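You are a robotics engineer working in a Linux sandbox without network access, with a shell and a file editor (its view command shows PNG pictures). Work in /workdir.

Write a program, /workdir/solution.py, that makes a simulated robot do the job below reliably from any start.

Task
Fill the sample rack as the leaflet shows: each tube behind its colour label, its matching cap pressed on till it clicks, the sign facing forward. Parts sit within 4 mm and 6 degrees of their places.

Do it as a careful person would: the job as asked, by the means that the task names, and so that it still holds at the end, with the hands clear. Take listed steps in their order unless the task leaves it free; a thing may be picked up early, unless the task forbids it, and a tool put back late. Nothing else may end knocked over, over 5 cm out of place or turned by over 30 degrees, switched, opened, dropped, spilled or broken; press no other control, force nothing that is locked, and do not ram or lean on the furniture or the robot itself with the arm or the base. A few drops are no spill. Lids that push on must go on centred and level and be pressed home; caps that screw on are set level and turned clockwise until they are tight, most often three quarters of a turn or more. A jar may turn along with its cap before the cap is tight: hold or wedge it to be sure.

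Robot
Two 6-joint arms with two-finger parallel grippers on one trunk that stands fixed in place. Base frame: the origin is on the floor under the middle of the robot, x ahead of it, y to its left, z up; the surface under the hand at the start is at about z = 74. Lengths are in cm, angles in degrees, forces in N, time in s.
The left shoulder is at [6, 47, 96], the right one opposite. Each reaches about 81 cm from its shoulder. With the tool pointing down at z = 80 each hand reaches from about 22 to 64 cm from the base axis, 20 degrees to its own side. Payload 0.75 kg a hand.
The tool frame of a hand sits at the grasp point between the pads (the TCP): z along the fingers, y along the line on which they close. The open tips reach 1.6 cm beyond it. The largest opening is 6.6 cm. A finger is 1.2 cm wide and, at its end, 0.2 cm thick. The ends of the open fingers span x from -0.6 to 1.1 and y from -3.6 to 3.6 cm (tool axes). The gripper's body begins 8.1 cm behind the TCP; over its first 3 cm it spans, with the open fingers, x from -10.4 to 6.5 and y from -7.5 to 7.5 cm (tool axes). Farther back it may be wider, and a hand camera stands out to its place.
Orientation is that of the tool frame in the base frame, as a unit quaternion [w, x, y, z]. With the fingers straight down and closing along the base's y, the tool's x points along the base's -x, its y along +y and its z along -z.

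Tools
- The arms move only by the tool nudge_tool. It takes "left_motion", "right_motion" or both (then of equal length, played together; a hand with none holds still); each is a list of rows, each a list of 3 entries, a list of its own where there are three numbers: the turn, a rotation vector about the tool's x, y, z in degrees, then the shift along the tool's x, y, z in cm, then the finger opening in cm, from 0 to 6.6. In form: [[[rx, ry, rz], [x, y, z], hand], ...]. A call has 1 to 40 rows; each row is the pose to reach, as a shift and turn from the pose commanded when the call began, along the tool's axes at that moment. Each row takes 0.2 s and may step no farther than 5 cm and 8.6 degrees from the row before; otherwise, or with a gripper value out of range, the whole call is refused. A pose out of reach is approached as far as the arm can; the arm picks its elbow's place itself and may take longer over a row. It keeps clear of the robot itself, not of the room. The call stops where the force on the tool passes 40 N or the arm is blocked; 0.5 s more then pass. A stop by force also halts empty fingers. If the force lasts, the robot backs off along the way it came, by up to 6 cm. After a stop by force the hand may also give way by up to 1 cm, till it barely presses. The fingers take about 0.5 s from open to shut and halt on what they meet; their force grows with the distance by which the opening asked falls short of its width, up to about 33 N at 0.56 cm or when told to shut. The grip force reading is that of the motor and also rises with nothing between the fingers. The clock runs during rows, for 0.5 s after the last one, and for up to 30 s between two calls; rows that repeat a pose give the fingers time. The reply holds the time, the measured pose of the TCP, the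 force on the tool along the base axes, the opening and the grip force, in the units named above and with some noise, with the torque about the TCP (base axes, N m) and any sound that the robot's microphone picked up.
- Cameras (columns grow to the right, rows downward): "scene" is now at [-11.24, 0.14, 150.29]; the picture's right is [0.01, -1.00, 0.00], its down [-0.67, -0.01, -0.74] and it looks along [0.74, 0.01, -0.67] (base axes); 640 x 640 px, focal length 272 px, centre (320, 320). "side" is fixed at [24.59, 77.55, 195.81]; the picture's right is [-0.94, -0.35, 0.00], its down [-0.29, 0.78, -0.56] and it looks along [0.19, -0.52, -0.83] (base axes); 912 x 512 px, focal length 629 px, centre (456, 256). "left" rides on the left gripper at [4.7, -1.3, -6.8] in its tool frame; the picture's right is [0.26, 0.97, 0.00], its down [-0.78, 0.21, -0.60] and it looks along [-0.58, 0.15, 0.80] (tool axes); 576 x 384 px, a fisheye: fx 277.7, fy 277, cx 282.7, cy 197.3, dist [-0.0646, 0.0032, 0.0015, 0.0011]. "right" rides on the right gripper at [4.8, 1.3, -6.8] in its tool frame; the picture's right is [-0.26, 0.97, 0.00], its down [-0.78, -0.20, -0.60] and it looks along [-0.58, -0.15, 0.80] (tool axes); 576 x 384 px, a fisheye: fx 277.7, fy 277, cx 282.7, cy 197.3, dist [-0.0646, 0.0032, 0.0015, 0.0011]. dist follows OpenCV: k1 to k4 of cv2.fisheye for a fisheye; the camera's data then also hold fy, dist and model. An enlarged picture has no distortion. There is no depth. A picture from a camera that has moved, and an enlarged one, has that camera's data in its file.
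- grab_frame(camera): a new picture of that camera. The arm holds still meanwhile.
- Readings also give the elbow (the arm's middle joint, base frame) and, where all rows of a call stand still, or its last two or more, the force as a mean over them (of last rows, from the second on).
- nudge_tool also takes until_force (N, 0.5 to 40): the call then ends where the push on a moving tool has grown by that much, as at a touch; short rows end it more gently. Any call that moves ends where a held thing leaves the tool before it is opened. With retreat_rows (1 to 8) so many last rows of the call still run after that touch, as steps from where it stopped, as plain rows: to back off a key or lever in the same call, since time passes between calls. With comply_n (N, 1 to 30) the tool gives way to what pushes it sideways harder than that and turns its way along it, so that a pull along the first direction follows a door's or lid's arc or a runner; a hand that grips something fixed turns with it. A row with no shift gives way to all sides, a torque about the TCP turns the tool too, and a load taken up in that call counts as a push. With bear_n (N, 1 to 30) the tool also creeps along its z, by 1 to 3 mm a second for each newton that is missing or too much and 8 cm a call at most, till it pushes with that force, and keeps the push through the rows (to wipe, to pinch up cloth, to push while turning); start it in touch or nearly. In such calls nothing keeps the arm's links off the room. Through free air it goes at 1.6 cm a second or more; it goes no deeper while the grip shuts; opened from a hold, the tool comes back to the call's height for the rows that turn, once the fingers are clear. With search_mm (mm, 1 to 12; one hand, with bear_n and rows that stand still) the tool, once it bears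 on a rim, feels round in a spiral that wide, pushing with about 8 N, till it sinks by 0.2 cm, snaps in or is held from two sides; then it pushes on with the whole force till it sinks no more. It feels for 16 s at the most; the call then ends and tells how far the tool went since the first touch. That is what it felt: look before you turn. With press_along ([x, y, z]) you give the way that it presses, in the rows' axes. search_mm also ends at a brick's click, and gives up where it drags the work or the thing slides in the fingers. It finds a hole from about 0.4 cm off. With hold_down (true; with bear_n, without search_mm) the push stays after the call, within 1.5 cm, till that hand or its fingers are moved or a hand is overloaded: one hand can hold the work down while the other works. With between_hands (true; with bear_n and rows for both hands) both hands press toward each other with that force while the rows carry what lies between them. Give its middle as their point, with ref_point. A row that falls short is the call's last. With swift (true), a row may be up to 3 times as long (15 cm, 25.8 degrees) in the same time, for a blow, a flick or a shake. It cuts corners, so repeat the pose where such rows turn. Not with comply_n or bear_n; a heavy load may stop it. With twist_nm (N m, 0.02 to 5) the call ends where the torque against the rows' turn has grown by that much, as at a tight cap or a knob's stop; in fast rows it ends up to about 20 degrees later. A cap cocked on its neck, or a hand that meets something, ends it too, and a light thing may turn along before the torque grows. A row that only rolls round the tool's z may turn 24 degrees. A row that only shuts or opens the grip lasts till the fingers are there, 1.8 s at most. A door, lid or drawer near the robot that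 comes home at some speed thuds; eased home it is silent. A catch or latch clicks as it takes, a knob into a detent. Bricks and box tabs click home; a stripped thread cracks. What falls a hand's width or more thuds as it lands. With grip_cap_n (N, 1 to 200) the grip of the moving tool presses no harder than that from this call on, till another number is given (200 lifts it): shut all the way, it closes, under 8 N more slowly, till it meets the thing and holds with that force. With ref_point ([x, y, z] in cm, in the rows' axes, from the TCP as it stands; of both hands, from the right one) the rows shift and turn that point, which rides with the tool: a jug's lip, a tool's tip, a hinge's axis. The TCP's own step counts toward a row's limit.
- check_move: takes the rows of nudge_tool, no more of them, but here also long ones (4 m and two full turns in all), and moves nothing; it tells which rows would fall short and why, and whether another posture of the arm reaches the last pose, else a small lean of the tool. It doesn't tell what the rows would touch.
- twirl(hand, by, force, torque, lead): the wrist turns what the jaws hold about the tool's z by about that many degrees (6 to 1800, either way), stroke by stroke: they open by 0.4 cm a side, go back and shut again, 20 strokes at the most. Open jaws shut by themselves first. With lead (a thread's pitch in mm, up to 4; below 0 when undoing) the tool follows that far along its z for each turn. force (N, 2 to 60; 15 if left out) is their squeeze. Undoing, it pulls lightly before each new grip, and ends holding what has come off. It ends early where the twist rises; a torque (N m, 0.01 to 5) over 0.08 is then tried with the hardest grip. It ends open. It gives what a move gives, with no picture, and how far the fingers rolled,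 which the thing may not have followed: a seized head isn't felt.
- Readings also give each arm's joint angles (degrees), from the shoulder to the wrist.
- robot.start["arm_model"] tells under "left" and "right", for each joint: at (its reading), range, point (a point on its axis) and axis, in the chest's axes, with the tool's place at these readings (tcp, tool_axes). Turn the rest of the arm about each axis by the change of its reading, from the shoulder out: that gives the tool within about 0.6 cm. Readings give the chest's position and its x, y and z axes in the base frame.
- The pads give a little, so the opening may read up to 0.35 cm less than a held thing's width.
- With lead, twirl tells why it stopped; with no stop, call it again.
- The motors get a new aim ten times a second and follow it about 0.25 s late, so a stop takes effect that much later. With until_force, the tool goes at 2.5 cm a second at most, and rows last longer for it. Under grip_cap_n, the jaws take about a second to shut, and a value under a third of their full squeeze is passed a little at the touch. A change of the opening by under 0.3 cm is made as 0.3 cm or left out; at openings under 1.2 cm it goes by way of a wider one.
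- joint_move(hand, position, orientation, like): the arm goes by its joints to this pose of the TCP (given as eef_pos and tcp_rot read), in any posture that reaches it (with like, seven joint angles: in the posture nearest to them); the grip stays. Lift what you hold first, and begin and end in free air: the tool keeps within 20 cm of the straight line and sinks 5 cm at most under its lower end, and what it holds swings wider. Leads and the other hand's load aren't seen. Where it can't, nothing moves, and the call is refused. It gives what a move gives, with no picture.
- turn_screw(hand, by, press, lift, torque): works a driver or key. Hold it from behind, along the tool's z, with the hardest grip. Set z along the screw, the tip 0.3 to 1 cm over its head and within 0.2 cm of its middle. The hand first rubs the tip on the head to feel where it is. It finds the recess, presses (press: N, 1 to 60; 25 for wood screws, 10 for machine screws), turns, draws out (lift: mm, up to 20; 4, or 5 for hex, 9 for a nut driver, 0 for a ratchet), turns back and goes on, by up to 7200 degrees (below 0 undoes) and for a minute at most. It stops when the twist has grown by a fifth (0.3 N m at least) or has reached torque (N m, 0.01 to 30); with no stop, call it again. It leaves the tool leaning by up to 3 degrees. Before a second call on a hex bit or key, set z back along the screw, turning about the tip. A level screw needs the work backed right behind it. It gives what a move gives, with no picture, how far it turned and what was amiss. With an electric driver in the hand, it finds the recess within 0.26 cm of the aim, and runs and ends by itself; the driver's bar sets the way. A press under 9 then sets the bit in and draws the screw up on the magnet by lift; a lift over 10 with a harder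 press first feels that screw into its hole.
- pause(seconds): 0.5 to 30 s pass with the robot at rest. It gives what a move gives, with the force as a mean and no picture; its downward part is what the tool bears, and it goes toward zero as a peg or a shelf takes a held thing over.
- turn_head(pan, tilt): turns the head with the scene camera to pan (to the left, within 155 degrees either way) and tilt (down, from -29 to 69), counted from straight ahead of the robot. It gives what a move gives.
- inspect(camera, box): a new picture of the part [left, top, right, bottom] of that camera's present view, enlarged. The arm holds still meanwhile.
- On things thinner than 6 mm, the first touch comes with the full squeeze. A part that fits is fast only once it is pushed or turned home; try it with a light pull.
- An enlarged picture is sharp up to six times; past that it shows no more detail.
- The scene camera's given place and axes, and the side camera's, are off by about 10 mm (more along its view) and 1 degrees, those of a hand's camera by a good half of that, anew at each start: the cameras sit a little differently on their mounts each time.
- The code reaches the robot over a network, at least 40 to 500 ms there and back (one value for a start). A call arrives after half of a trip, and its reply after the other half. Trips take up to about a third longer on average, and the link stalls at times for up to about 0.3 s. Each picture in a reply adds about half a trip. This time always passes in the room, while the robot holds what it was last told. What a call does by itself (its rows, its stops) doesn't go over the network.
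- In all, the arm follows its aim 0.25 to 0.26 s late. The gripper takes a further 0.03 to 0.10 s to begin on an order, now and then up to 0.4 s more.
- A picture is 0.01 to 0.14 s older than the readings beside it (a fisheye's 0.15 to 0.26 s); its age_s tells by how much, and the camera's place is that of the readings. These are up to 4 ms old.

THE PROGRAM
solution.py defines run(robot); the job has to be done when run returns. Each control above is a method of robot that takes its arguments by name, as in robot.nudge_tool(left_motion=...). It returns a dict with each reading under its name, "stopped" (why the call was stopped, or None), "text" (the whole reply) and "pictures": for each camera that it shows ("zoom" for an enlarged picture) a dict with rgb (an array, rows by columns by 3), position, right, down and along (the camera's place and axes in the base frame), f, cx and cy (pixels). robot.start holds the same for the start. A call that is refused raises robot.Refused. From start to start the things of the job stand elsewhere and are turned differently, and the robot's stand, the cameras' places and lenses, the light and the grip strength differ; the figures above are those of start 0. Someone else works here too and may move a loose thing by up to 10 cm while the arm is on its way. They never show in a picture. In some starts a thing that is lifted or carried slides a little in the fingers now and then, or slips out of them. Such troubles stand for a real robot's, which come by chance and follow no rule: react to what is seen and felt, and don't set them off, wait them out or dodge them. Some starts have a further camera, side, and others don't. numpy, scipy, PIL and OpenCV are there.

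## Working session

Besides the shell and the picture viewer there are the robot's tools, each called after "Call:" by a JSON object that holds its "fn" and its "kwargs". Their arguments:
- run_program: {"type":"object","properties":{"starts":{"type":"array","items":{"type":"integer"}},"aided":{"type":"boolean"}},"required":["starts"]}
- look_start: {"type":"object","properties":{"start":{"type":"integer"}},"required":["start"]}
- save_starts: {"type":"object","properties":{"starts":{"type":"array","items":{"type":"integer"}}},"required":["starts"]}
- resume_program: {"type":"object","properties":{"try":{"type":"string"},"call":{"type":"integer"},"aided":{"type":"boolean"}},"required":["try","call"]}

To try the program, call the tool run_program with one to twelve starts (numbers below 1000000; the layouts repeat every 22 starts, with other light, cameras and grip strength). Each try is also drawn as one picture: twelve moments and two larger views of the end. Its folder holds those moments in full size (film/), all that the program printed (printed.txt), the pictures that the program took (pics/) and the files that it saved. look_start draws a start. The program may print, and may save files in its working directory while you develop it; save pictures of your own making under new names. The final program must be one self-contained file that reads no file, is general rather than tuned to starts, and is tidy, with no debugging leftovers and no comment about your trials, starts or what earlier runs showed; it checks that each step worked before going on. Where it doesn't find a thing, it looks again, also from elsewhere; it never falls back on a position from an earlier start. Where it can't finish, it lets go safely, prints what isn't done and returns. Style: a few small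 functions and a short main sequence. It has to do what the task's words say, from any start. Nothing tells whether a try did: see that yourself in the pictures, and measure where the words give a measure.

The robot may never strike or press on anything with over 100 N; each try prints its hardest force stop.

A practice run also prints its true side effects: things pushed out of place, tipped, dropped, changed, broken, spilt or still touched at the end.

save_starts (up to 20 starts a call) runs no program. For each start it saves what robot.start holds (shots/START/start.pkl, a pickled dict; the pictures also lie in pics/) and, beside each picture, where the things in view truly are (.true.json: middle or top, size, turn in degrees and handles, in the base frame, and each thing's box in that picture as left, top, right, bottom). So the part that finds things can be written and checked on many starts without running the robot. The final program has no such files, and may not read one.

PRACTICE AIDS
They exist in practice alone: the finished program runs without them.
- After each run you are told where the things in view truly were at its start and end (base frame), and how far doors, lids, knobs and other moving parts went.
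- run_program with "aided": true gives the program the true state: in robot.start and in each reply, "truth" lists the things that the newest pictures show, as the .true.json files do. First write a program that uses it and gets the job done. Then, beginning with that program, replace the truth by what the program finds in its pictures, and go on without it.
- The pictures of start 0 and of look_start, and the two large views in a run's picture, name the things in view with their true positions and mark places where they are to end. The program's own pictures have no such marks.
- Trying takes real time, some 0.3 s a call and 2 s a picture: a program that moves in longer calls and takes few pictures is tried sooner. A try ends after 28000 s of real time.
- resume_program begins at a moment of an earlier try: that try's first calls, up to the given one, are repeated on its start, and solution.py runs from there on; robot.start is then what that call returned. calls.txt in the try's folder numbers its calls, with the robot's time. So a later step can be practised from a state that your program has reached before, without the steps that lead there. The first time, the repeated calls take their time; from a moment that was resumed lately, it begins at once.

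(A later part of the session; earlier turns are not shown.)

```bash
cd /workdir && cat src/i_parts.py src/j_rack.py
```

```text
# ---------------------------------------------------------------- tubes and caps

# The lean, and steps of: its share, the way sideways, the height over the rim, the push beyond that.
HOOKS = {
    "tube": (12, [(1, 0.45, 0.9, 0), (1, 0.45, 0, 0.4), (1, -0.5, 0, 0.5), (0, -0.5, -0.2, 0.5), (0, 0, -0.8, 0.5)]),
    "cap": (20, [(1, -0.55, 1.1, 0), (1, -0.55, 0.1, 0.1), (1, 1.2, 0, 0.2), (0, 1, -0.2, 0.5), (0, 0, -0.8, 0.5)])}


def doubt(thing, why):
    """Notes that a thing may not be in its place after all; gives the mishap to raise."""
    thing.doubts.append(thing.pose)
    return Mishap(f"the {thing.name} {why}")


def check_unmoved(bench, view):
    """Raises a mishap if a close view shows that a part or the rack has been moved."""
    for part in bench.loose(bench.tubes + bench.caps):
        middles = apply(part.pose, lattice([(-1.5, -1.5, part.height / 2), (1.5, 1.5, part.height / 2)], 0.5))
        shown = evidence(view, part, probes(view, part, middles, Z), []).max()
        trace('shown', part, shown)
        if not part.doubts and shown < -0.5:
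            raise doubt(part, "has been moved")
    if len(view.trace(bench.rack_edges, bench.rack.pose, 18)[0]) > 40:
        bench.rack_from(view, 0.35)


def locate(bench, view, part, within):
    """Sets a part's place on the table from a close view; it should lie within some way of its last place."""
    def outline(eye):
        return part.outline(eye, {BLACK: GREY} if part.kind == "tube" else {})

    check_unmoved(bench, view)
    guess = align(view, outline, part.pose, np.eye(4), [0, 0, 0, span(2.5, 0.25), span(2.5, 0.25), 0], 3)[1]
    pose, support, _ = fit([view], outline, guess, [0, 0, 0, 1, 1, 0], reaches=(6, 4, 3, 2, 2), grain=2)
    trace('locate', part, pose, support)
    if support < 0.35 or not part.doubts and norm((pose - part.pose)[:3, 3]) > within:
        raise doubt(part, "is not where it was")
    part.pose = pose


def measure_hold(hand):
    """Measures anew how a part sits in the fingers, where it may have slid; gives the view."""
    check_grip(hand, hand.load)
    part, view = hand.load, hand.look()
    pinch, first = shift(GRIPS[part.kind][0] * Z), hand.pose @ hand.first_hold
    turns = span(8, 1) if part.kind == "tube" else 0
    unmoved = align(view, part.outline, first, pinch, [0, span(1, 1), 0, 0, 0, span(0.1, 0.1)], 3)[0]
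    score, guess = align(view, part.outline, first, pinch, [0, turns, 0, 0, 0, span(1.3, 0.1) - 0.9], 3)
    pose, support, _ = fit([view], part.outline, guess, [0, 2.5, 0, 0.15, 0, 0.3], pinch, (5, 4, 3, 2, 2, 2), 2)
    moved = support > 0.4 and (part.kind == "cap" or score > unmoved + 4.5)
    hand.hold = inverse(hand.pose) @ pose if moved else hand.first_hold
    trace('hold', hand, pose, support, score - unmoved)
    return view


def check_grip(hand, part):
    if abs(hand.width - 2 * part.radius + 0.15) > 0.3:
        raise Mishap(f"the {part.name} is not in the fingers")


def pick(bench, hand, part, grasp, hold):
    aside = shift(-part.pose[:3, 3]) @ grasp
    hand.opening = OPEN
    bench.go_above(hand, grasp)
    locate(bench, hand.look(), part, 2.2)
    hand.move(shift(part.pose[:3, 3] + 3.5 * Z) @ aside, 1.5)
    locate(bench, hand.look(), part, 0.6)
    hand.move(shift(part.pose[:3, 3]) @ aside, 0.5)
    hand.settle(shift(part.pose[:3, 3]) @ aside)
    hand.grip(0)
    check_grip(hand, part)
    hand.load, hand.hold, hand.first_hold, part.doubts = part, hold, hold, []
    measure_hold(hand)
    bench.rise(hand)


def release(bench, hand):
    hand.relax()
    hand.load.pose = shift((hand.pose @ hand.hold)[:3, 3])
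    hand.grip(RELEASE)
    hand.load = None
    bench.rise(hand)


def carry(bench, hand, place, things):
    """Brings the held part high above a place; gives its pose at that place."""
    cost, pose = best_turn(hand, place, hand.hold, RELEASE, things)
    if cost == np.inf:
        raise Mishap(f"there is no room to set the {hand.load.name} down")
    bench.go_above(hand, pose)
    return pose @ hand.hold


def set_down(bench, hand):
    part = hand.load
    place = carry(bench, hand, free_place(bench, hand, part), bench.things())
    measure_hold(hand)
    pose = place @ inverse(hand.hold)
    hand.move(shift(3 * Z) @ pose)
    hand.move(shift(0.6 * Z) @ pose, 1)
    hand.settle(shift(0.6 * Z) @ pose, hand.hold[:3, 3], within=0.25)
    hand.move(shift(-0.4 * hand.softness() * Z) @ pose, 0.25, free=False)
    release(bench, hand)
    part.pose[2, 3] = TABLE


def take(bench, part, places=None, depth=0):
    """Picks a part up so that it can be set at one of two places, one for each hand; first makes room for that."""
    things = bench.things(part, bench.tubes[part.layer] if bench.tubes[part.layer].done else None)
    choice = choose_grasp(bench, part, places or [free_place(bench, hand, part) for hand in bench.hands], things)
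    if choice:
        bench.park(*[hand for hand in bench.hands if hand is not choice[0]])
        pick(bench, choice[0], part, *choice[1:])
        return choice[0]
    others = bench.loose([other for other in bench.tubes + bench.caps if other is not part])
    if depth > 3 or not (places or others):
        raise doubt(part, "is out of reach")
    bulk = apply(part.pose, part.hull(2))
    blocker = part if places else min(others, key=lambda other: other.distance(bulk).min() - other.height)
    set_down(bench, take(bench, blocker, None, depth + 1))
    return take(bench, part, places, depth + 1)


def thread_in(hand, keys, point):
    """Leads a point of the held thing, slowly and in touch, through some poses."""
    tool = shift(-point) @ inverse(hand.hold)
    hand.move(shift(1.5 * Z) @ keys[0] @ tool)
    hand.move(keys[0] @ tool, 1)
    hand.settle(keys[0] @ tool, apply(hand.hold, point))
    trace('hover', hand, keys[-1])
    path = []
    for start, end in zip(keys, keys[1:]):
        change = untwist(inverse(start) @ end)
        count = int(max(norm(change[:3]) / 2, norm(change[3:]) / 0.25)) + 1
        path += [hand.solve(between(start, end, (i + 1) / count) @ tool) for i in range(count)]
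    hand.follow(path, free=False)
    trace('in', hand, keys[-1])


def sunk(hand, rim):
    return rim[2, 3] - (hand.pose @ hand.hold)[2, 3]


def tilt_in(hand, rim, things, firm):
    """Hooks the held tube's edge into, or the cap's over, a rim and rights it; tells whether it has entered."""
    def keys(lean):
        return [rim @ frame(turn(X, share * lean), [0, np.sign(lean) * y, z - firm * push])
                for share, y, z, push in steps]

    def cost(lean):
        poses = [key @ inverse(hand.hold) for key in keys(lean)[:3]]
        return min(strain(hand, poses, hand.width, things), 2 * TIGHT) - abs(lean) - 0.01 * hand.margin(poses[0])

    most, steps = HOOKS[hand.load.kind]
    thread_in(hand, keys(min(most * np.array([1, -1, 0.8, -0.8, 0.6, -0.6]), key=cost)), 0 * Z)
    return hand.snapped or sunk(hand, rim) > 0.45


def slide_home(hand, rim):
    """Lowers the held tube to the bottom of its hole."""
    depth = SEAT_DEPTHS["tube"]
    hand.move(shift(-(depth + 0.4 * hand.softness()) * Z) @ rim @ inverse(hand.hold), 0.25, free=False)
    trace('press', hand, rim)
    return sunk(hand, rim) > depth - 0.8


def press_home(hand, rim):
    """Presses the held cap straight down, harder and harder, till it snaps; one that sticks is let settle."""
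    x, y = (rim + hand.pose @ hand.hold)[:2, 3] / 2
    for _ in range(2):
        for _ in range(9):
            if hand.snapped or hand.reply["stopped"] or hand.reply[hand.side + "_ft_force"][2] > 30:
                break
            hand.push(frame(rim[:3, :3], [x, y, (hand.pose @ hand.hold)[2, 3]]) @ inverse(hand.hold), force=5)
            trace('press', hand, shift(-1.1 * Z) @ rim)
        if hand.snapped:
            break
        hand.relax()
        hand.grip(3.7)
        hand.grip(0)
    return hand.snapped


def check_seated(bench, part):
    if not any(bench.in_place(part, view) for view in itertools.islice(bench.overviews(), 3)):
        raise Mishap(f"the {part.name} is not to be seen in its place")


def place_part(bench, part):
    """Sets a tube into its hole or presses a cap onto its tube."""
    place, depth = shift(apply(bench.rack.pose, part.seat)), SEAT_DEPTHS[part.kind]
    hand = take(bench, part, [place] * 2)
    things, hand.snapped = bench.things(bench.tubes[part.layer]), False
    finish = slide_home if part.kind == "tube" else press_home
    for aside, firm in ((-0.05, 1), (0.3, 1.2), (-0.35, 1.2), (0.1, 1.4)):
        pose = carry(bench, hand, place, things)
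        bench.rack_from(measure_hold(hand))
        hand.move(shift(7 * Z) @ pose @ inverse(hand.hold))
        rim = frame(pose[:3, :3], apply(bench.rack_from(measure_hold(hand)), part.seat)) @ shift([aside, 0, depth])
        if norm((hand.hold - hand.first_hold)[:3, 3]) > 1.6:
            raise Mishap(f"the {part.name} has slid in the fingers")
        if tilt_in(hand, rim, things, firm * hand.softness()) and finish(hand, rim):
            release(bench, hand)
            return check_seated(bench, part)
    raise Mishap(f"the {part.name} does not go home")


# ---------------------------------------------------------------- bringing the rack within reach of both arms

RACK_GOAL = frame(turn(Z, -90), [35.5, -1.5, TABLE])
FRICTION_CENTRE, GYRATION = 1.5j, 15.0
PIN = np.array([0.4, 0, -0.05])
FENCE = np.array([(x, y, TABLE) for x in (19, 70, 74, 78) for y in span(40, 4)])


def flat(points):
    """Points of the table's plane as complex numbers."""
    return points[..., 0] + 1j * points[..., 1]


def dragged(centre, heading, hole, way, length):
    """The rack's centre and heading after a finger in one of its holes has gone a length along a way."""
    lever = heading * (hole - FRICTION_CENTRE)
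    before = np.angle(lever / way)
    after = 2 * np.arctan(np.tan(before / 2) * np.exp(-abs(lever) * length / (GYRATION ** 2 + abs(lever) ** 2)))
    turned = heading * np.exp(1j * (after - before))
    return centre + heading * hole + way * length - turned * hole, turned


def gaps(centre, heading, points):
    local = (flat(points) - centre[..., None]) / heading[..., None]
    return np.maximum(abs(local.real) - 15, abs(local.imag) - 7.3)


def astray(centre, heading):
    return abs(centre - flat(RACK_GOAL[:3, 3])) + 20 * abs(np.angle(heading / flat(RACK_GOAL[:3, 0])))


def rack_at(centre, heading):
    return frame(turn(Z, np.angle(heading, deg=True)), [centre.real, centre.imag, TABLE])


def pins_for(bench, hole):
    """The tool's poses, in the rack's frame, with shut fingers in a hole and the rest of the hand clear."""
    pins, points = [], bench.hands[0].points(0)
    filled = [bench.rack] + [part for part in bench.tubes + bench.caps if part.done]
    for tilt, spin in itertools.product((0, 8, 16, 24), range(0, 360, 15)):
        pin = frame(leaning(spin, tilt), hole) @ shift(-PIN)
        bulk = apply(bench.rack.pose @ pin, points[points[:, 2] < -1.6])
        pins += [pin] * int(min(thing.distance(bulk).min() for thing in filled) > 0.6)
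    return np.array(pins).reshape(-1, 4, 4)


def plan_strokes(bench, pins):
    """A beam search for few strokes that take the rack to its goal: each is a hand, a hole and the rack's poses."""
    compass, lengths = np.exp(1j * np.radians(range(0, 360, 15))), np.r_[0:4, 4:21:2]
    leans = np.array([(flat(-HAND * choice[:, :3, 2])[:, None] / compass).real.max(0, initial=-99) for choice in pins])
    holes, shoulders = flat(HOLES)[:, None, None], flat(np.array([hand.shoulder for hand in bench.hands]))
    fence = np.vstack([FENCE, apply(bench.sign.pose, bench.sign.hull(2.5))[::2],
                       apply(bench.foot.pose, bench.foot.hull())])
    parts = np.array([part.pose[:3, 3] for part in bench.tubes + bench.caps if not part.done]).reshape(-1, 3)
    centres, headings = flat(bench.rack.pose[None, :3, 3]), flat(bench.rack.pose[None, :3, 0])
    least = np.minimum(gaps(centres, headings, fence)[0] - 0.7, 3)
    plans, costs, moved = [[]], np.zeros(1), gaps(flat(RACK_GOAL[None, :3, 3]), flat(RACK_GOAL[None, :3, 0]), parts) < 6
    for _ in range(7):
        centre, heading = dragged(centres[:, None, None, None], headings[:, None, None, None],
                                  holes, compass[:, None], lengths)
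        toward = (shoulders[:, None, None, None, None] - centre) / heading - holes
        reach = abs(toward) - leans[np.arange(8)[:, None, None], np.int32(np.round(np.angle(toward, deg=True) / 15))]
        allowed = np.logical_and.accumulate((reach < 58) & (gaps(centre, heading, fence) > least).all(-1), -1)
        swept = np.logical_or.accumulate(gaps(centre, heading, parts) < 5, 3) | moved[:, None, None, None]
        cost = costs[:, None, None, None] + 0.05 * lengths + 0.5 * np.maximum.accumulate(reach - 54, -1).clip(0)
        rank = np.where(allowed & (lengths > 0), cost + 1.5 * swept.sum(-1) + astray(centre, heading), np.inf)
        order = np.unravel_index(np.argsort(rank, None)[:min(np.isfinite(rank).sum(), 4000)], rank.shape)
        cells = np.round(centre[order[1:]] / 3) + 100 * np.round(np.angle(heading[order[1:]]) * 6)
        best = tuple(index[np.sort(np.unique(cells, return_index=True)[1])[:24]] for index in order)
        plans = [plans[b] + [(h, k, list(map(rack_at, centre[b, k, w, :n + 1], heading[b, k, w, :n + 1])))]
                 for h, b, k, w, n in zip(*best)]
        centres, headings, costs, moved = centre[best[1:]], heading[best[1:]], cost[best], swept[best[1:]]
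        if not plans or astray(centres, headings).min() < 1.5:
            break
    return plans and plans[np.argmax(astray(centres, headings) < 1.5)]


def choose_stroke(bench):
    """The hand, the tool's pose in the rack's frame and the rack's poses for the next stroke, or None."""
    pins = [pins_for(bench, hole) for hole in HOLES]
    while strokes := plan_strokes(bench, pins):
        index, hole, poses = strokes[0]
        hand, covered = bench.hands[index], lattice([(-15, -7.3, 0), (15, 7.3, 0)], 5)
        bench.keep_free = np.vstack([apply(pose, covered) for *_, way in strokes for pose in way[::2]])
        for end in range(len(poses), 1, -1):
            costs = [strain(hand, [poses[0] @ pin, poses[end - 1] @ pin], 0, [bench.sign])
                     + (angle(pin[:3, 2], -Z) / 20) ** 2 for pin in pins[hole]]
            if min(costs) < TIGHT:
                return hand, pins[hole][np.argmin(costs)], poses[:end]
        pins[hole] = pins[hole][:0]
    return None


def drag(bench, hand, pin, poses):
    """Sets the shut fingers into a hole and draws the rack through some poses."""
    bench.park(*[other for other in bench.hands if other is not hand])
    hand.opening = 0
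    bench.go_above(hand, poses[0] @ pin)
    bench.rack_from(hand.look())
    hand.move(shift(5 * Z) @ poses[0] @ pin)
    rack = bench.rack_from(hand.look())
    path = [shift(apply(rack @ pin, PIN) - apply(poses[0] @ pin, PIN)) @ pose @ pin for pose in poses]
    hand.move(path[0] @ shift(-2.4 * Z), 1)
    hand.settle(path[0] @ shift(-2.4 * Z), within=0.2)
    hand.move(path[0], 0.5, free=False)
    lack = hand.pose[2, 3] - path[0][2, 3]
    trace('pin', hand, path[0])
    if lack > 0.8:
        raise Mishap("the fingers missed the rack's hole")
    for index in [*range(1, len(path)), -1]:
        pose = path[index]
        bench.set_rack(poses[index])
        if hand.push(shift(np.clip(hand.pose[2, 3] - pose[2, 3], 0, 0.7) * Z) @ pose)["stopped"]:
            break
        trace('pin', hand, pose)
    hand.relax()
    bench.rise(hand)


def stroke(bench, hand, pin, poses):
    """Sets aside a part that is in the rack's way, or else draws the rack one stroke toward its goal."""
    sweep = np.vstack([apply(pose, bench.rack.hull(2)) for pose in poses])
    bulk = np.vstack([apply(pose @ pin, hand.points(0)) for pose in poses])
    for part in bench.loose(bench.tubes + bench.caps):
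        needed = min(3.5, bench.rack.distance(apply(part.pose, part.hull())).min() - 0.5)
        if part.distance(sweep).min() < needed or part.distance(bulk).min() < 2:
            return set_down(bench, take(bench, part))
    drag(bench, hand, pin, poses)


def bring_rack(bench, within):
    """Looks over the table, and draws the rack toward its goal till it is near enough or can go no nearer."""
    for _ in range(40):
        bench.survey()
        trace('survey', bench)
        choice = astray(flat(bench.rack.pose[:3, 3]), flat(bench.rack.pose[:3, 0])) > within and choose_stroke(bench)
        if not choice:
            return
        stroke(bench, *choice)
```

```bash
cd /workdir && cat src/k_sign.py src/z_main.py; cat dev/off.py dev/sub.py rep.sh mk.sh final.sh res.py
```

```text
# ---------------------------------------------------------------- the sign

FOOT_EDGE, SIGN_BACK, SIGN_THICKNESS = np.array([0, -2, -0.5]), np.array([0, 0.25, 9.5]), 0.5
SIGN_SEAT = SLOT - SLOT_DEPTH * Z


def sign_grip(hand, x, lean, depth=2.1):
    """The tool's pose in the sign's frame, with the fingers over its top edge and leaning along it."""
    return frame(leaning(90 - 90 * hand.sign, lean), [hand.sign * x, 0, 9.5]) @ shift([-0.2, 0, depth])


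def tipping_poses(sign, grip, tip, slant):
    """The tool's way round the sign's top edge, tipping it forward with its foot into the grip, and out of the foot."""
    def straddle(share, opening):
        """The far pad lies on the top edge."""
        top = FOOT_EDGE + turn(X, share * tip) @ (SIGN_BACK - FOOT_EDGE)
        axes = turn(X, slant + share * (tip - slant))
        return sign @ frame(axes, top) @ shift([0, -opening / 2, -9.5]) @ grip @ shift((share - 1) * 2 * Z)

    cosine, sine = np.cos(np.radians(slant)), np.sin(np.radians(slant))
    gap = (6.6 * cosine - 1.7 * sine - SIGN_THICKNESS) / (1 + cosine)
    poses = list(map(straddle, (0, 1 / 3, 2 / 3, 1, 1), (6.6 - 2 * gap, 4.8, 3.2, 1.8, SIGN_THICKNESS)))
    return [poses[0] @ shift(-5 * Z), *poses, shift(sign[:3, :3] @ turn(X, tip) @ (2.5 * Z)) @ poses[-1]]


def plan_tipping(bench):
    """The hand, its grip, and the small tip and slant that bring the sign's top edge well within reach."""
    def cost(option):
        hand, x, lean, tip, slant = option
        margin = min(map(hand.margin, tipping_poses(bench.sign.pose, sign_grip(hand, x, lean), tip, slant)))
        return 2 * abs(x) + 0.05 * abs(lean - 20) + 0.4 * tip + 0.1 * slant + 0.3 * max(12 - margin, 0) ** 2

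    options = itertools.product(bench.hands, (0, -3, 3), range(-30, 31, 10), range(0, 46, 5), range(20, 57, 6))
    best = min(options, key=cost)
    if cost(best) > 75:
        raise Mishap("the sign is out of reach")
    trace('tipping', best[0].side, *best[1:])
    return best[0], sign_grip(*best[:3]), *best[3:]


def take_sign(bench):
    sign, (hand, grip, tip, slant) = bench.sign, plan_tipping(bench)
    above = hand.drawn_in(tipping_poses(sign.pose, grip, tip, slant)[0])
    hand.opening = 6.6
    bench.go_above(hand, above)
    hand.move(above)
    view = hand.look(FINGERS)
    guess = align(view, sign_outline, sign.pose, np.eye(4), [0, 0, span(4, 2), span(1.5, 0.3), span(1.5, 0.3), 0], 3)[1]
    pose, support, _ = fit([view], sign_outline, guess, [0.3, 0.5, 3, 1, 1, 0.3])
    trace('sign', pose, support)
    if support < 0.45:
        raise Mishap("the sign is not where it was")
    for pose, opening in zip(tipping_poses(pose, grip, tip, slant), (6.6, 6.6, 4.8, 3.2, 1.8, 0, 0)):
        hand.opening = opening
        hand.move(hand.drawn_in(pose), 0.7, free=opening > 5)
        trace('tip', hand, pose)
    if hand.width < 0.2:
        raise Mishap("the fingers missed the sign")
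    hand.load, hand.hold = sign, inverse(grip)
    bench.rise(hand)


def sign_in_view(view, guess):
    """The sign's pose as the head sees it, given the plane in which it stands."""
    pinch = shift(8 * Z)
    guess = align(view, sign_outline, guess, pinch, [0, span(36, 2), 0, span(3, 0.3), 0, span(3.9, 0.3)], 3)[1]
    pose, support, _ = fit([view], sign_outline, guess, [0, 5, 0, 1, 0, 1], pinch)
    trace('sign', pose, support)
    if support < 0.3:
        raise Mishap("the sign is not to be seen")
    return pose


def bring_sign(bench, hand, place):
    """Carries the sign high above a place and measures how it sits in the fingers; gives the head's view."""
    pose = bench.raised(hand, place @ inverse(hand.hold))
    bench.go_above(hand, pose)
    hand.move(pose)
    if not 0.2 < hand.width < 0.8:
        raise Mishap("the sign is not in the fingers")
    view = bench.head.look((pose @ hand.hold)[:3, 3] - 2.5 * Z, 22)
    hand.hold = inverse(hand.pose) @ sign_in_view(view, hand.pose @ hand.hold)
    return view


def stand_sign(bench, hand):
    """Stands the sign on the table, loose between the fingers."""
    place = frame(turn(Z, -90), [42, 34 * hand.sign, TABLE])
    bring_sign(bench, hand, place)
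    hand.move(shift(0.8 * Z) @ place @ inverse(hand.hold), 1)
    hand.move(shift(-0.2 * Z) @ place @ inverse(hand.hold), 0.25, free=False)
    trace('stood', hand, place)
    hand.relax()
    pose = frame(place[:3, :3], [*(hand.pose @ hand.hold)[:2, 3], TABLE])
    hand.grip(1.5)
    return pose


def regrip_sign(bench, hand, grip):
    pose = stand_sign(bench, hand)
    hand.move(pose @ grip, 1)
    hand.settle(pose @ grip, within=0.25)
    hand.grip(0)
    hand.hold = inverse(grip)
    trace('regrip', hand, pose)
    return pose


def slot_in(hand, seat):
    """Hooks a lower corner of the sign into the slot, slides it to the slot's end, and lowers the rest after it."""
    steps = [(14, 5, 9.2, 0.25, 0.9), (14, 5, 9.2, 0.25, -0.5), (14, 5, 9.2, -0.7, -0.6), (0, 4, 9.2, -0.35, -0.8),
             (0, 4, 10.4, -0.25, -0.9), (0, 4, 10.3, -0.25, -1.6), (0, 0, 10, -0.25, -SLOT_DEPTH - 0.1)]
    end = -hand.sign
    keys = [seat @ frame(turn(X, slant) @ turn(Y, end * dip), [end * x, y, z + SLOT_DEPTH])
            for slant, dip, x, y, z in steps]
    thread_in(hand, keys, np.array([10 * end, -0.25, 0]))


def sign_seated(bench, skew=1.2):
    """Whether the head sees the sign level and all the way down, its pale face hiding the slot but not the wall."""
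    view = bench.head.look(apply(bench.rack.pose, SLOT), 22)
    seat = bench.rack_from(view) @ shift(SIGN_SEAT)
    miss = untwist(inverse(seat) @ sign_in_view(view, seat))
    lines = apply(seat, lattice([(-9, -1.3, SLOT_DEPTH), (9, 0, SLOT_DEPTH)], 1.5))
    wall, slot = np.median(sample(view.rgb[..., 2], view.pixels(lines)).reshape(2, -1), 1)
    trace('miss', miss, round(slot / wall, 2))
    return abs(miss[1]) < skew and norm(miss[3:]) < 0.45 and slot > 1.7 * wall


def release_sign(bench, hand):
    """Opens the fingers little by little; takes the sign again unless it stays seated."""
    hand.relax()
    for opening in (0.9, 1.3, 3.2):
        hand.grip(opening)
    if sign_seated(bench):
        hand.load, bench.sign.pose, bench.sign.done = None, bench.rack.pose @ shift(SIGN_SEAT), True
    else:
        hand.grip(0)
    return bench.sign.done


def place_sign(bench):
    bench.survey()
    if not any(hand.load for hand in bench.hands):
        take_sign(bench)
    hand = next(hand for hand in bench.hands if hand.load)
    grip = sign_grip(hand, -2.8, 20, 3.1)
    for aside in (0, -0.45, 0.45):
        for place in (regrip_sign(bench, hand, grip), bench.rack.pose @ shift(SLOT)):
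            view = bring_sign(bench, hand, place)
            trace('signhold', hand)
            if angle((hand.hold @ grip)[:3, 2], Z) > 8 or norm((hand.hold @ grip)[:3, 3]) > 1.5:
                raise Mishap("the sign has slid in the fingers")
        slot_in(hand, bench.rack_from(view) @ shift(SIGN_SEAT + aside * Y))
        if sign_seated(bench, 1.6) and release_sign(bench, hand):
            return bench.rise(hand)
    raise Mishap("the sign does not go into its slot")


# ---------------------------------------------------------------- the job

def recover(bench):
    """Sets down a tube or cap that is still held, and lifts the hands clear."""
    for hand in bench.hands:
        hand.relax()
        if hand.load is bench.sign:
            hand.grip(0)
        if hand.width < (2 if isinstance(hand.load, Part) else 0.2):
            hand.load = None
        if isinstance(hand.load, Part):
            bench.rise(hand)
            set_down(bench, hand)
        elif hand.load is None and hand.width > 0.2:
            hand.grip(max(hand.opening, RELEASE))
        bench.rise(hand)


def insist(bench, step, *arguments):
    """Does a step, and begins it anew after a mishap; tells whether it came off."""
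    for attempt in range(8):
        try:
            if attempt:
                recover(bench)
            trace('step', bench, step, arguments)
            step(bench, *arguments)
            return True
        except (Mishap, ValueError, bench.robot.Refused) as trouble:
            trace('trouble', trouble)
            print(trouble)
    return False


def wake_up(bench):
    for hand in bench.hands:
        hand.anchor()
    bench.park()
    for hand in bench.hands:
        hand.find_mount()
    bench.calibrate(8)


def set_up_rack(bench):
    bring_rack(bench, 3)
    bench.calibrate(6)
    bench.read_labels()


def add_part(bench, part):
    bring_rack(bench, 5)
    if not part.done:
        place_part(bench, part)


def check_all(bench):
    """Looks over the filled rack; what is not seen in its place no longer counts as done."""
    for cap in bench.caps:
        cap.pose, cap.done = None, False
    bench.survey()
    if not sign_seated(bench):
        raise Mishap("the sign does not stand in its slot")


def fill_rack(bench):
    """The leaflet's order: the back row's tubes, their caps, the front row's tubes, their caps, the sign."""
    parts = sorted(bench.tubes + bench.caps, key=lambda part: (-part.seat[1], part.seat[2], part.seat[0]))
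    return (all(part.done or insist(bench, add_part, part) for part in parts)
            and (bench.sign.done or insist(bench, place_sign)) and insist(bench, check_all))


def let_go(bench):
    recover(bench)
    for hand in bench.hands:
        if hand.load:
            stand_sign(bench, hand)
            hand.load = None
    bench.park()


def run(robot):
    bench = Bench(robot)
    things = [*bench.tubes, *bench.caps, bench.sign]
    if insist(bench, wake_up) and insist(bench, set_up_rack):
        for _ in range(3):
            if not fill_rack(bench):
                break
            if all(thing.done for thing in things):
                return print("The rack is filled.")
    insist(bench, let_go)
    print("Not done:", ", ".join(thing.name for thing in things if not thing.done) or "the last check")
import sys,pickle,types,glob,json,time,warnings; sys.path.insert(0,'/workdir/dev'); warnings.simplefilter('ignore')
from layouts import layout
exec(''.join(open(f).read() for f in sorted(glob.glob('/workdir/src/*.py'))))
np.set_printoptions(precision=2,suppress=True,linewidth=220)
_r=types.SimpleNamespace(start=pickle.load(open('/workdir/shots/0/start.pkl','rb')))
L,R=Arm(_r,'left'),Arm(_r,'right')
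def about(p,R): return shift(p)@frame(R)@shift(-np.array(p))
def load(run,rgb=True):
    """log entries that have a picture (after the start), with rgb and the last readings"""
    run=run if '/' in run else '/workdir/runs/'+run
    log=pickle.load(open(run+'/log.pkl','rb')); files=[f for f in sorted(glob.glob(run+'/pics/*.png'),key=lambda f:int(f.split('/')[-1].split('_')[0])) if '/000_' not in f]
    out=[]; last=log[0]; truth={}
    for e in log:
        if 'left_eef_pos' in e: last=e
        truth={**truth,**{t['name']:t for t in e.get('truth',[])}}
        if e['n'] and e['pictures']:
            f=files[len(out)]; p=dict(next(iter(e['pictures'].values()))); p['rgb']=cv2.imread(f)[...,::-1] if rgb else None
            out.append(dict(pic=p,camera=e['kw'].get('camera'),call=e['call'],box=e['kw'].get('box'),reply=last,truth=truth,n=e['n'],file=f,view=e.get('view'),note=e.get('note')))
    return log,out
def tpose(t): return frame(turn(Z,t['yaw']),[*t['centre'][:2],t['foot_top_z'][0]])
def sketch(v,outline,pose,k=1,col=(0,255,0),im=None):
    if im is None: im=cv2.resize(np.uint8(np.clip(v.rgb[...,::-1]*190,0,255)),None,fx=k,fy=k)
    for u in v.trace(outline,pose,0)[1]: cv2.circle(im,tuple(np.round(((u+.5)*k-.5)*8).astype(int)),6,col,-1,cv2.LINE_AA,3)
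    return im
def tile(ims,cols,w,f='/workdir/v/m.png'):
    ims=[cv2.resize(i,(w,w*i.shape[0]//i.shape[1]),interpolation=cv2.INTER_AREA) for i in ims]; ims+=[ims[0]*0]*(-len(ims)%cols)
    cv2.imwrite(f,np.vstack([np.hstack(ims[i:i+cols]) for i in range(0,len(ims),cols)]))
def V(p):
    if p['pic']['rgb'] is None: p['pic']['rgb']=cv2.imread(p['file'])[...,::-1]
    return View(p['pic'],*p['view'])
def trace(*a): pass
class FakeRobot:
    start=_r.start
    def turn_head(s,**k): pass
    def grab_frame(s,**k): return {'pictures':{'scene':None}}
def fake_bench(n):
    b=Bench(FakeRobot()); d=layout(n); b.rack.pose=tpose(d['sample rack']); b.sign.pose=b.foot.pose=tpose(d['header sign'])
    for p in b.tubes+b.caps:
        c,k=p.name.split(); t=d.get(f'{c} button tube' if k=='tube' else f'{c} tube cap')
        p.pose=shift([*t['centre'][:2],74]) if t else shift([33,50*(1 if c=='orange' else -1),74])
    b.views=[types.SimpleNamespace(layers={BARE:np.ones((9,9),np.float32)},pixels=lambda p:p[:,:2]*0,sees=lambda p:1)]
    return b
def part(name): return Part(*name.split())
def crop(im,v,P,k,half):
    c=((v.pixels(P)+.5)*k).astype(int); im=cv2.copyMakeBorder(im,half,half,half,half,cv2.BORDER_CONSTANT); return im[max(c[1],0):,max(c[0],0):][:2*half,:2*half]
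def at(run,n,cache={}):
    if run not in cache: cache[run]=load(run,False)[1]
    return next(p for p in cache[run] if p['n']==n)
def sub(f,*pairs):
    f='/workdir/'+f; s=open(f).read()
    for a,b in zip(pairs[::2],pairs[1::2]):
        assert s.count(a)==1,(f,a,s.count(a))
        s=s.replace(a,b)
    open(f,'w').write(s)
#!/bin/sh
# short report of a batch
for d in /workdir/runs/$1_start*; do echo "== $(basename $d) in: $(grep -c ' in ' $d/out.txt) last: $(tail -1 $d/out.txt | cut -c1-60)"; grep '^!!\|Error' $d/out.txt | cut -c1-110 | head -${2:-8}; done
#!/bin/sh
cd /workdir; cat src/*.py dev/dbg.py "$@" > solution.py; python -m py_compile solution.py
#!/bin/sh
cd /workdir; cat src/*.py | grep -v '^\s*trace(' > solution.py; python -m py_compile solution.py; cp solution.py final_last.py
awk 'length>120{c++} END{print NR" lines, "c+0" over 120"}' solution.py
"""python res.py RUN CALL [extra.py]: builds a solution.py that goes on from that step"""
import sys,pickle,os,base64,zlib
log=pickle.load(open(f'/workdir/runs/{sys.argv[1]}/log.pkl','rb'))
S=next(e['state'] for e in log if e['n']==int(sys.argv[2]) and 'state' in e)
open('/tmp/state.py','w').write(f"import base64,zlib\nSTATE=pickle.loads(zlib.decompress(base64.b64decode({base64.b64encode(zlib.compress(pickle.dumps(S)))!r})))\n")
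os.system('/workdir/mk.sh dev/tr.py /tmp/state.py '+' '.join(sys.argv[3:]))
```

```bash
cd /workdir && ls runs/050_start87 runs/050_start87/pics | head -60; echo; cat runs/050_start87/printed.txt | tail -20; echo; tail -32 runs/050_start87/calls.txt | cut -c1-200; echo; tail -20 runs/050_start87/out.txt; cat dev/dbg.py dev/tr.py
```

```text
runs/050_start87:
calls.txt
film
film.png
log.pkl
out.txt
pics
printed.txt
solution.py

runs/050_start87/pics:
000_left.json
000_left.png
000_right.json
000_right.png
000_scene.json
000_scene.png
000_side.json
000_side.png
002_scene.json
002_scene.png
010_zoom.json
010_zoom.png
012_zoom.json
012_zoom.png
016_zoom.json
016_zoom.png
019_zoom.json
019_zoom.png
021_zoom.json
021_zoom.png
025_zoom.json
025_zoom.png
027_zoom.json
027_zoom.png
030_zoom.json
030_zoom.png
033_zoom.json
033_zoom.png
037_zoom.json
037_zoom.png


1 1.3 s turn_head
2 1.5 s grab_frame
3 2.6 s joint_move
4 3.5 s joint_move
5 6.9 s nudge_tool
6 10.3 s nudge_tool
7 12.2 s nudge_tool
8 12.5 s inspect
9 14.8 s nudge_tool
10 15.0 s inspect
11 17.3 s nudge_tool
12 19.3 s nudge_tool
13 19.5 s inspect
14 28.0 s nudge_tool
15 28.2 s inspect
16 30.8 s nudge_tool
17 31.0 s inspect
18 32.8 s joint_move
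19 35.5 s nudge_tool
20 35.7 s inspect
21 38.4 s nudge_tool
22 38.6 s inspect
23 42.0 s nudge_tool
24 42.2 s inspect
25 44.0 s joint_move
26 47.0 s nudge_tool
27 47.2 s inspect
28 49.1 s joint_move
29 52.0 s nudge_tool
30 52.3 s inspect

#2 == wake_up play [0.00 0.00 0.00 0.00] [0.00 0.00 0.00 0.00]
#13 track [0.00]
#13 search 0.9858712715855573


# ---- development only
import pickle, builtins, warnings, time, traceback
warnings.simplefilter('ignore')
np.set_printoptions(precision=2,suppress=True,linewidth=220)
_F=open('out.txt','w'); LOG=[]; KEEP=False
def say(*a): builtins.print(*a,file=_F); _F.flush()
class Spy:
    def __init__(s,robot):
        s._r=robot; s.start=robot.start; s.Refused=robot.Refused; s.n=0; s.truth={}; s._keep('start',{},robot.start)
    def _keep(s,name,kw,r):
        d={k:v for k,v in r.items() if k not in('pictures',)}
        d['call']=name; d['n']=s.n; d['kw']={k:v for k,v in kw.items() if 'motion' not in k}
        d['pictures']={c:{**p,'rgb':cv2.imencode('.png',p['rgb'][...,::-1])[1]} if KEEP else {k:v for k,v in p.items() if k!='rgb'} for c,p in r.get('pictures',{}).items()}
        s.truth.update({t['name']:t for t in r.get('truth',[])})
        LOG.append(d); s.last=r
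    def __getattr__(s,name):
        def f(**kw):
            if s.n>2200: raise SystemError('too many calls')
            r=getattr(s._r,name)(**kw); s.n+=1; s._keep(name,kw,r); return r
        return f
def save(): pickle.dump(LOG,open('log.pkl','wb'))
def extra(r):
    known=('time_s','left_','right_','chest','head','left joints','right joints','stops so')
    return ' | '.join(l for l in r['text'].split('\n') if not l.startswith(known))
def show(a,tag,goal=None):
    r=a.reply; e=''
    if goal is not None:
        d=untwist(a.pose@inverse(goal)); e=f'err {a.pose[:3,3]-goal[:3,3]} {d[:3]}'
    say(f"#{a.robot.n} {r['time_s']:.1f} {tag} {a.side[0]}",a.pose[:3,3],e,'u',a.aim-a.joints,'f',np.array(r[a.side+'_ft_force']),'w',a.width,r['stopped'] or '',extra(r))
KNOWN={34.0:0}
CAL={19:([1.23,0.59,-0.2,-4.16,0.26,-0.73],[-0.88,-0.02,-0.54,2.69,0.08,-0.53]),11:([1.54,-0.16,0.36,-3.45,-2.8,-0.15],[-0.58,-0.15,0.04,1.61,-0.08,-0.7]),7:([-0.95,-0.15,-0.44,2.46,0.38,0.16],[-1.18,-0.19,0.46,2.95,-0.29,1.13])}
def setup(robot):
    robot=Spy(robot); A=Arm(robot,'left'),Arm(robot,'right')
    x=robot.truth['sample rack']['centre'][0]; n={53.7:19,56.2:11,54.4:7}[x]
    for a,c in zip(A,CAL[n]):
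        a.offset=np.array(c); a.anchor(); a.travel(frame(leaning(0,0),[30,45*a.sign,105]))
    robot.grab_frame(camera='scene')
    return robot,A
def tr(robot,name):
    t=robot.truth[name]; return t['centre'],t.get('tilt'),t['foot_top_z'],t['yaw']
def rack_pose(robot):
    t=robot.truth['sample rack']; return frame(turn(Z,t['yaw']),[*t['centre'][:2],74])
def zoom(robot,a,box=(90,0,490,240)): return robot.inspect(camera=a.side,box=list(box))
def about(p,R): return shift(p)@frame(R)@shift(-np.array(p))
def scene_zoom(robot,H,h):
    v=robot.start['pictures']['scene']; d=np.array(H)-v['position']; w=[v['cx']+v['f']*d@v['right']/(d@v['along']),v['cy']+v['f']*d@v['down']/(d@v['along'])]
    return robot.inspect(camera='scene',box=[int(w[0]-h),int(w[1]-h),int(w[0]+h),int(w[1]+h)])
_view_init=View.__init__
def _logged_init(self,picture,pose,white=None,hand=None,opening=0):
    _view_init(self,picture,pose,white,hand,opening); self.n=LOG[-1]['n']; LOG[-1]['view']=(pose,self.white,hand,opening)
View.__init__=_logged_init
ROBOT=None
def print(*a): say('!!',f'#{ROBOT.n}',*a); builtins.print(*a) if 'Not' in str(a[0]) else None
def tname(p):
    if p.name=='sign': return 'header sign'
    c,k=p.name.split(); return f'{c} button tube' if k=='tube' else f'{c} tube cap'
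def tpose(t): return frame(turn(Z,t['yaw']),[*t['centre'][:2],t['foot_top_z'][0]])
def f2(v): return '['+' '.join(f'{x:.2f}' for x in np.ravel(v))+']'
def true_rel(hand,seat):
    """the held part's true foot relative to the true hole, in the seat's axes"""
    T=ROBOT.truth; t=T.get(tname(hand.load))
    if not t: return ''
    H=apply(tpose(T['sample rack']),hand.load.seat)
    c=np.array(t['centre']); foot=c-(hand.pose@hand.hold)[:3,2]*hand.load.height/2
    return 'true '+f2(seat[:3,:3].T@(foot-H))+f" tilt {t.get('tilt')}"
def trace(tag,*a):
    R=ROBOT; head=f'#{R.n} {tag}'; T=R.truth
    if tag=='step':
        global BENCH; BENCH=a[0]
        LOG[-1]['state']=dump(a[0]); save()
        say(f'#{R.n} ==',a[1].__name__,*[x.name for x in a[2] if hasattr(x,'name')],'play',*[f2((h.play-JOINT_PLAY)[:,1:3]) for h in a[0].hands])
    elif tag=='track':
        if a[0]<.8: say(head,f2(a[0]))
    elif tag=='shown':
        if a[1]<-.2: say(head,a[0].name,f2(a[1]))
    elif tag=='near':
        if a[0]>20: say(head,a[0],f2(a[1]))
    elif tag=='trouble':
        if not isinstance(a[0],Mishap): say('!! Error',traceback.format_exc())
    elif tag=='seated':
        p,pose,s,seat=a; LOG[-1]['note']=('seated',p.name,pose); t=T.get(tname(p)); say(head,p.name,f2((pose-seat)[:3,3]),f'sup {s:.2f}',t and (t['centre'],t.get('tilt')))
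    elif tag=='sign':
        pose,s=a; LOG[-1]['note']=('sign',pose); t=T.get('header sign',{}); say(head,f2(apply(pose,4.75*Z)),f'yaw {bearing(pose[:3,0]):.1f} lean {angle(pose[:3,2],Z):.1f} sup {s:.2f}',t.get('centre'),t.get('yaw'),t.get('tilt'))
    elif tag in('tip','stood','regrip'):
        h,goal=a; t=T.get('header sign',{}); say(head,f2(h.pose[:3,3]-goal[:3,3]) if tag=='tip' else f2((h.pose@h.hold)[:3,3]-goal[:3,3]),h.reply[h.side+'_ft_force'],'w',h.width,t.get('centre'),t.get('yaw'),t.get('tilt'),(h.reply['stopped'] or '')[:70],extra(h.reply)[:60])
    elif tag=='signhold':
        h=a[0]; G=inverse(h.hold); say(head,f2(G[:3,3]),f'lean {angle(G[:3,2],-Z):.1f}')
    elif tag in('hover','in') and a[0].load.name=='sign':
        h,seat=a; seat=seat@shift([10*h.sign,.25,0]); P=inverse(seat)@h.pose@h.hold; t=T.get('header sign',{}); k=T.get('sample rack',{})
        say(head,f2(untwist(P)),'true',f2(apply(inverse(tpose(k)),t['centre'])-SLOT-2.95*Z) if t and k else '',t.get('tilt'),t.get('yaw'),k.get('centre'),k.get('yaw'),h.reply[h.side+'_ft_force'],(h.reply['stopped'] or '')[:70],extra(h.reply)[:60])
    elif tag=='survey':
        b=a[0]; K=tpose(T['sample rack']) if 'sample rack' in T else b.rack.pose; bad=[]
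        for p in b.tubes+b.caps:
            t=T.get(tname(p))
            if t and (norm(p.pose[:2,3]-t['centre'][:2])>2 or (t.get('tilt') or 0)>5): bad.append(f"{p.name} {f2(p.pose[:3,3])} true {t['centre']} tilt {t.get('tilt')}")
        say(head,len(b.views),'rack',f2(b.rack.pose[:2,3]),f'{bearing(b.rack.pose[:3,0]):.1f}','true',f2(K[:2,3]),f'{bearing(K[:3,0]):.0f}',*bad)
    elif tag=='locate':
        p,pose,s=a; t=T.get(tname(p)); LOG[-1]['note']=('locate',p.name,pose)
        say(head,p.name,f2(pose[:2,3]),'moved',f2(pose[:2,3]-p.pose[:2,3]),f'sup {s:.2f}','vs true '+f2(pose[:2,3]-t['centre'][:2]) if t else '')
    elif tag=='hold':
        h,pose,s=a[:3]; LOG[-1]['note']=('hold',h.load.name,h.hold,pose); t=T.get(tname(h.load)); P=h.pose@h.hold; k=shift(GRIPS[h.load.kind][0]*Z); d=untwist(inverse(h.pose@h.first_hold@k)@pose@k)
        say(head,h.side[0],h.load.name,f'tilt {angle(h.hold[:3,2],-Z):.0f} w {h.width}','fit',f2(d[[1,3,5]]),f'sup {s:.2f} gain {a[3]:.1f}','true-mine '+f2(P[:3,:3].T@(t['centre']-apply(P,h.load.height/2*Z)))+f" tilt {t.get('tilt')} vs {angle(P[:3,2],Z):.0f}" if t else '')
    elif tag=='rack': LOG[-1]['note']=('rack',a[0]); say(head,f2(a[0][:3,3]),f'yaw {bearing(a[0][:3,0]):.1f} lean {angle(a[0][:3,2],Z):.1f} sup {a[1]:.2f}')
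    elif tag in('hover','in','press'):
        h,seat=a; seat=frame(seat[:3,:3],[*seat[:2,3],apply(BENCH.rack.pose,h.load.seat)[2]]); P=inverse(seat)@h.pose@h.hold
        say(head,f2(P[:3,3]),f'lean {angle(P[:3,2],Z):.0f}',true_rel(h,seat),h.reply[h.side+'_ft_force'],(h.reply['stopped'] or '')[:70],extra(h.reply)[:60])
    elif tag=='pin':
        h,goal=a; t=T.get('sample rack',{}); say(head,h.side[0],f'tilt {angle(goal[:3,2],-Z):.0f}',f2(h.pose[:3,3]-goal[:3,3]),h.reply[h.side+'_ft_force'],t.get('centre'),t.get('yaw'),t.get('tilt'),(h.reply['stopped'] or '')[:70])
    else: say(head,*[f2(x) if isinstance(x,np.ndarray) else x for x in a])
def dump(b):
    cp=lambda o,*no:pickle.loads(pickle.dumps({k:v for k,v in vars(o).items() if k not in no}))
    return dict(hands=[{**cp(h,'robot','load','reply','body'),'load':h.load and h.load.name} for h in b.hands],head={**cp(b.head,'robot','whole'),'whole':{**b.head.whole,'rgb':[0]*640}},
        things=[cp(t) for t in [b.rack,b.sign,b.foot,*b.tubes,*b.caps]],rest=cp(b,'hands','head','rack','sign','foot','tubes','caps','views','robot'))
def restore(robot,S):
    b=Bench.__new__(Bench); vars(b).update(S['rest']); b.views=[]; b.robot=robot
    def mk(c,d):
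        o=c.__new__(c); vars(o).update(d); return o
    th=[mk(Part if 'kind' in d else Thing,{'doubts':[],**d}) for d in S['things']]; b.rack,b.sign,b.foot=th[:3]; b.tubes,b.caps=th[3:11],th[11:]
    b.head=mk(Head,{**S['head'],'robot':robot}); b.hands=[mk(Hand,{**d,'robot':robot}) for d in S['hands']]
    for h in b.hands:
        h.load=next((t for t in th if t.name==h.load),None); h.body=np.vstack([lattice(k,2.2) for k in HAND_BLOCKS+[h.nominal_mount[:3,3]+np.outer([-1.7,1.7],X+Y+Z)]])
        h.reply={'stopped':None,'text':''}; h.adrift=True; h.first_hold=getattr(h,'first_hold',None)
    return b
STATE=None
def resumed(robot):
    b=restore(robot,STATE)
    if b.tubes[0].seat is None: insist(b,set_up_rack)
    print('Not done' if not fill_rack(b) else 'The rack is filled.')
_run=run
def run(robot):
    global ROBOT
    ROBOT=Spy(robot)
    try: (resumed if STATE else _run)(ROBOT)
    except Exception: say(traceback.format_exc()); builtins.print('CRASH')
    save()
```

```bash
cd /workdir && ls -la --time-style=full-iso runs/050_start87 runs/050_start87/pics runs/050_start87/film | cut -c24-140; cat runs/050_start87/pics/037_zoom.json; ls -la --time-style=full-iso runs/050_start8[3-9]/calls.txt
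```

```text
ent   4096 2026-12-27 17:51:55.966079929 +0000 .
ent   4096 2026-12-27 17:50:10.462075479 +0000 ..
ent    585 1970-01-01 00:00:00.000000000 +0000 calls.txt
ent   4096 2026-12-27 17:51:55.730079919 +0000 film
ent 891730 1970-01-01 00:00:00.000000000 +0000 film.png
ent  22142 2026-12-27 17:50:12.722075574 +0000 log.pkl
ent    110 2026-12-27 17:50:37.782076631 +0000 out.txt
ent   4096 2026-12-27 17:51:11.280191745 +0000 pics
ent      0 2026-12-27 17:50:08.822389582 +0000 printed.txt
ent  81977 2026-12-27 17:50:08.490156794 +0000 solution.py



t   4096 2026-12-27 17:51:55.730079919 +0000 .
t   4096 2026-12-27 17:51:55.966079929 +0000 ..
t 153267 1970-01-01 00:00:00.000000000 +0000 00_0s.png
t 145620 1970-01-01 00:00:00.000000000 +0000 01_2s.png
t 137140 1970-01-01 00:00:00.000000000 +0000 02_7s.png
t 139613 1970-01-01 00:00:00.000000000 +0000 03_12s.png
t 138603 1970-01-01 00:00:00.000000000 +0000 04_17s.png
t 139635 1970-01-01 00:00:00.000000000 +0000 05_28s.png
t 139635 1970-01-01 00:00:00.000000000 +0000 06_28s.png
t 143264 1970-01-01 00:00:00.000000000 +0000 07_35s.png
t 143522 1970-01-01 00:00:00.000000000 +0000 08_42s.png
t 138293 1970-01-01 00:00:00.000000000 +0000 09_47s.png
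t 140661 1970-01-01 00:00:00.000000000 +0000 10_52s.png
t 145613 1970-01-01 00:00:00.000000000 +0000 11_53s.png



t   4096 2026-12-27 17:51:11.280191745 +0000 .
t   4096 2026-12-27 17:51:55.966079929 +0000 ..
t    269 1970-01-01 00:00:00.000000000 +0000 000_left.json
t 283730 1970-01-01 00:00:00.000000000 +0000 000_left.png
t    275 1970-01-01 00:00:00.000000000 +0000 000_right.json
t 264266 1970-01-01 00:00:00.000000000 +0000 000_right.png
t    193 1970-01-01 00:00:00.000000000 +0000 000_scene.json
t 507582 1970-01-01 00:00:00.000000000 +0000 000_scene.png
t    197 1970-01-01 00:00:00.000000000 +0000 000_side.json
t 542270 1970-01-01 00:00:00.000000000 +0000 000_side.png
t    193 1970-01-01 00:00:00.000000000 +0000 002_scene.json
t 497963 1970-01-01 00:00:00.000000000 +0000 002_scene.png
t    194 1970-01-01 00:00:00.000000000 +0000 010_zoom.json
t 405872 1970-01-01 00:00:00.000000000 +0000 010_zoom.png
t    197 1970-01-01 00:00:00.000000000 +0000 012_zoom.json
t 371251 1970-01-01 00:00:00.000000000 +0000 012_zoom.png
t    193 1970-01-01 00:00:00.000000000 +0000 016_zoom.json
t 513472 1970-01-01 00:00:00.000000000 +0000 016_zoom.png
t    196 1970-01-01 00:00:00.000000000 +0000 019_zoom.json
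t 421917 1970-01-01 00:00:00.000000000 +0000 019_zoom.png
t    196 1970-01-01 00:00:00.000000000 +0000 021_zoom.json
t 404347 1970-01-01 00:00:00.000000000 +0000 021_zoom.png
t    193 1970-01-01 00:00:00.000000000 +0000 025_zoom.json
t 411626 1970-01-01 00:00:00.000000000 +0000 025_zoom.png
t    193 1970-01-01 00:00:00.000000000 +0000 027_zoom.json
t 424890 1970-01-01 00:00:00.000000000 +0000 027_zoom.png
t    197 1970-01-01 00:00:00.000000000 +0000 030_zoom.json
t 422526 1970-01-01 00:00:00.000000000 +0000 030_zoom.png
t    194 1970-01-01 00:00:00.000000000 +0000 033_zoom.json
t 427647 1970-01-01 00:00:00.000000000 +0000 033_zoom.png
t    194 1970-01-01 00:00:00.000000000 +0000 037_zoom.json
t 413875 1970-01-01 00:00:00.000000000 +0000 037_zoom.png
{"position": [19.21, 28.0, 96.64], "right": [0.5331, 0.838, 0.1165], "down": [0.1151, -0.2083, 0.9713], "along": [0.8382, -0.5043, -0.2075], "f": 212.7, "cx": 267.0, "cy": 413.4, "age_s": 0.179}-rw-r--r-- 1 agent agent 15873 1970-01-01 00:00:00.000000000 +0000 runs/050_start83/calls.txt
-rw-r--r-- 1 agent agent 20437 1970-01-01 00:00:00.000000000 +0000 runs/050_start84/calls.txt
-rw-r--r-- 1 agent agent 17834 1970-01-01 00:00:00.000000000 +0000 runs/050_start85/calls.txt
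-rw-r--r-- 1 agent agent  5654 1970-01-01 00:00:00.000000000 +0000 runs/050_start86/calls.txt
-rw-r--r-- 1 agent agent   585 1970-01-01 00:00:00.000000000 +0000 runs/050_start87/calls.txt
-rw-r--r-- 1 agent agent  5334 1970-01-01 00:00:00.000000000 +0000 runs/050_start88/calls.txt
-rw-r--r-- 1 agent agent 18841 1970-01-01 00:00:00.000000000 +0000 runs/050_start89/calls.txt
```

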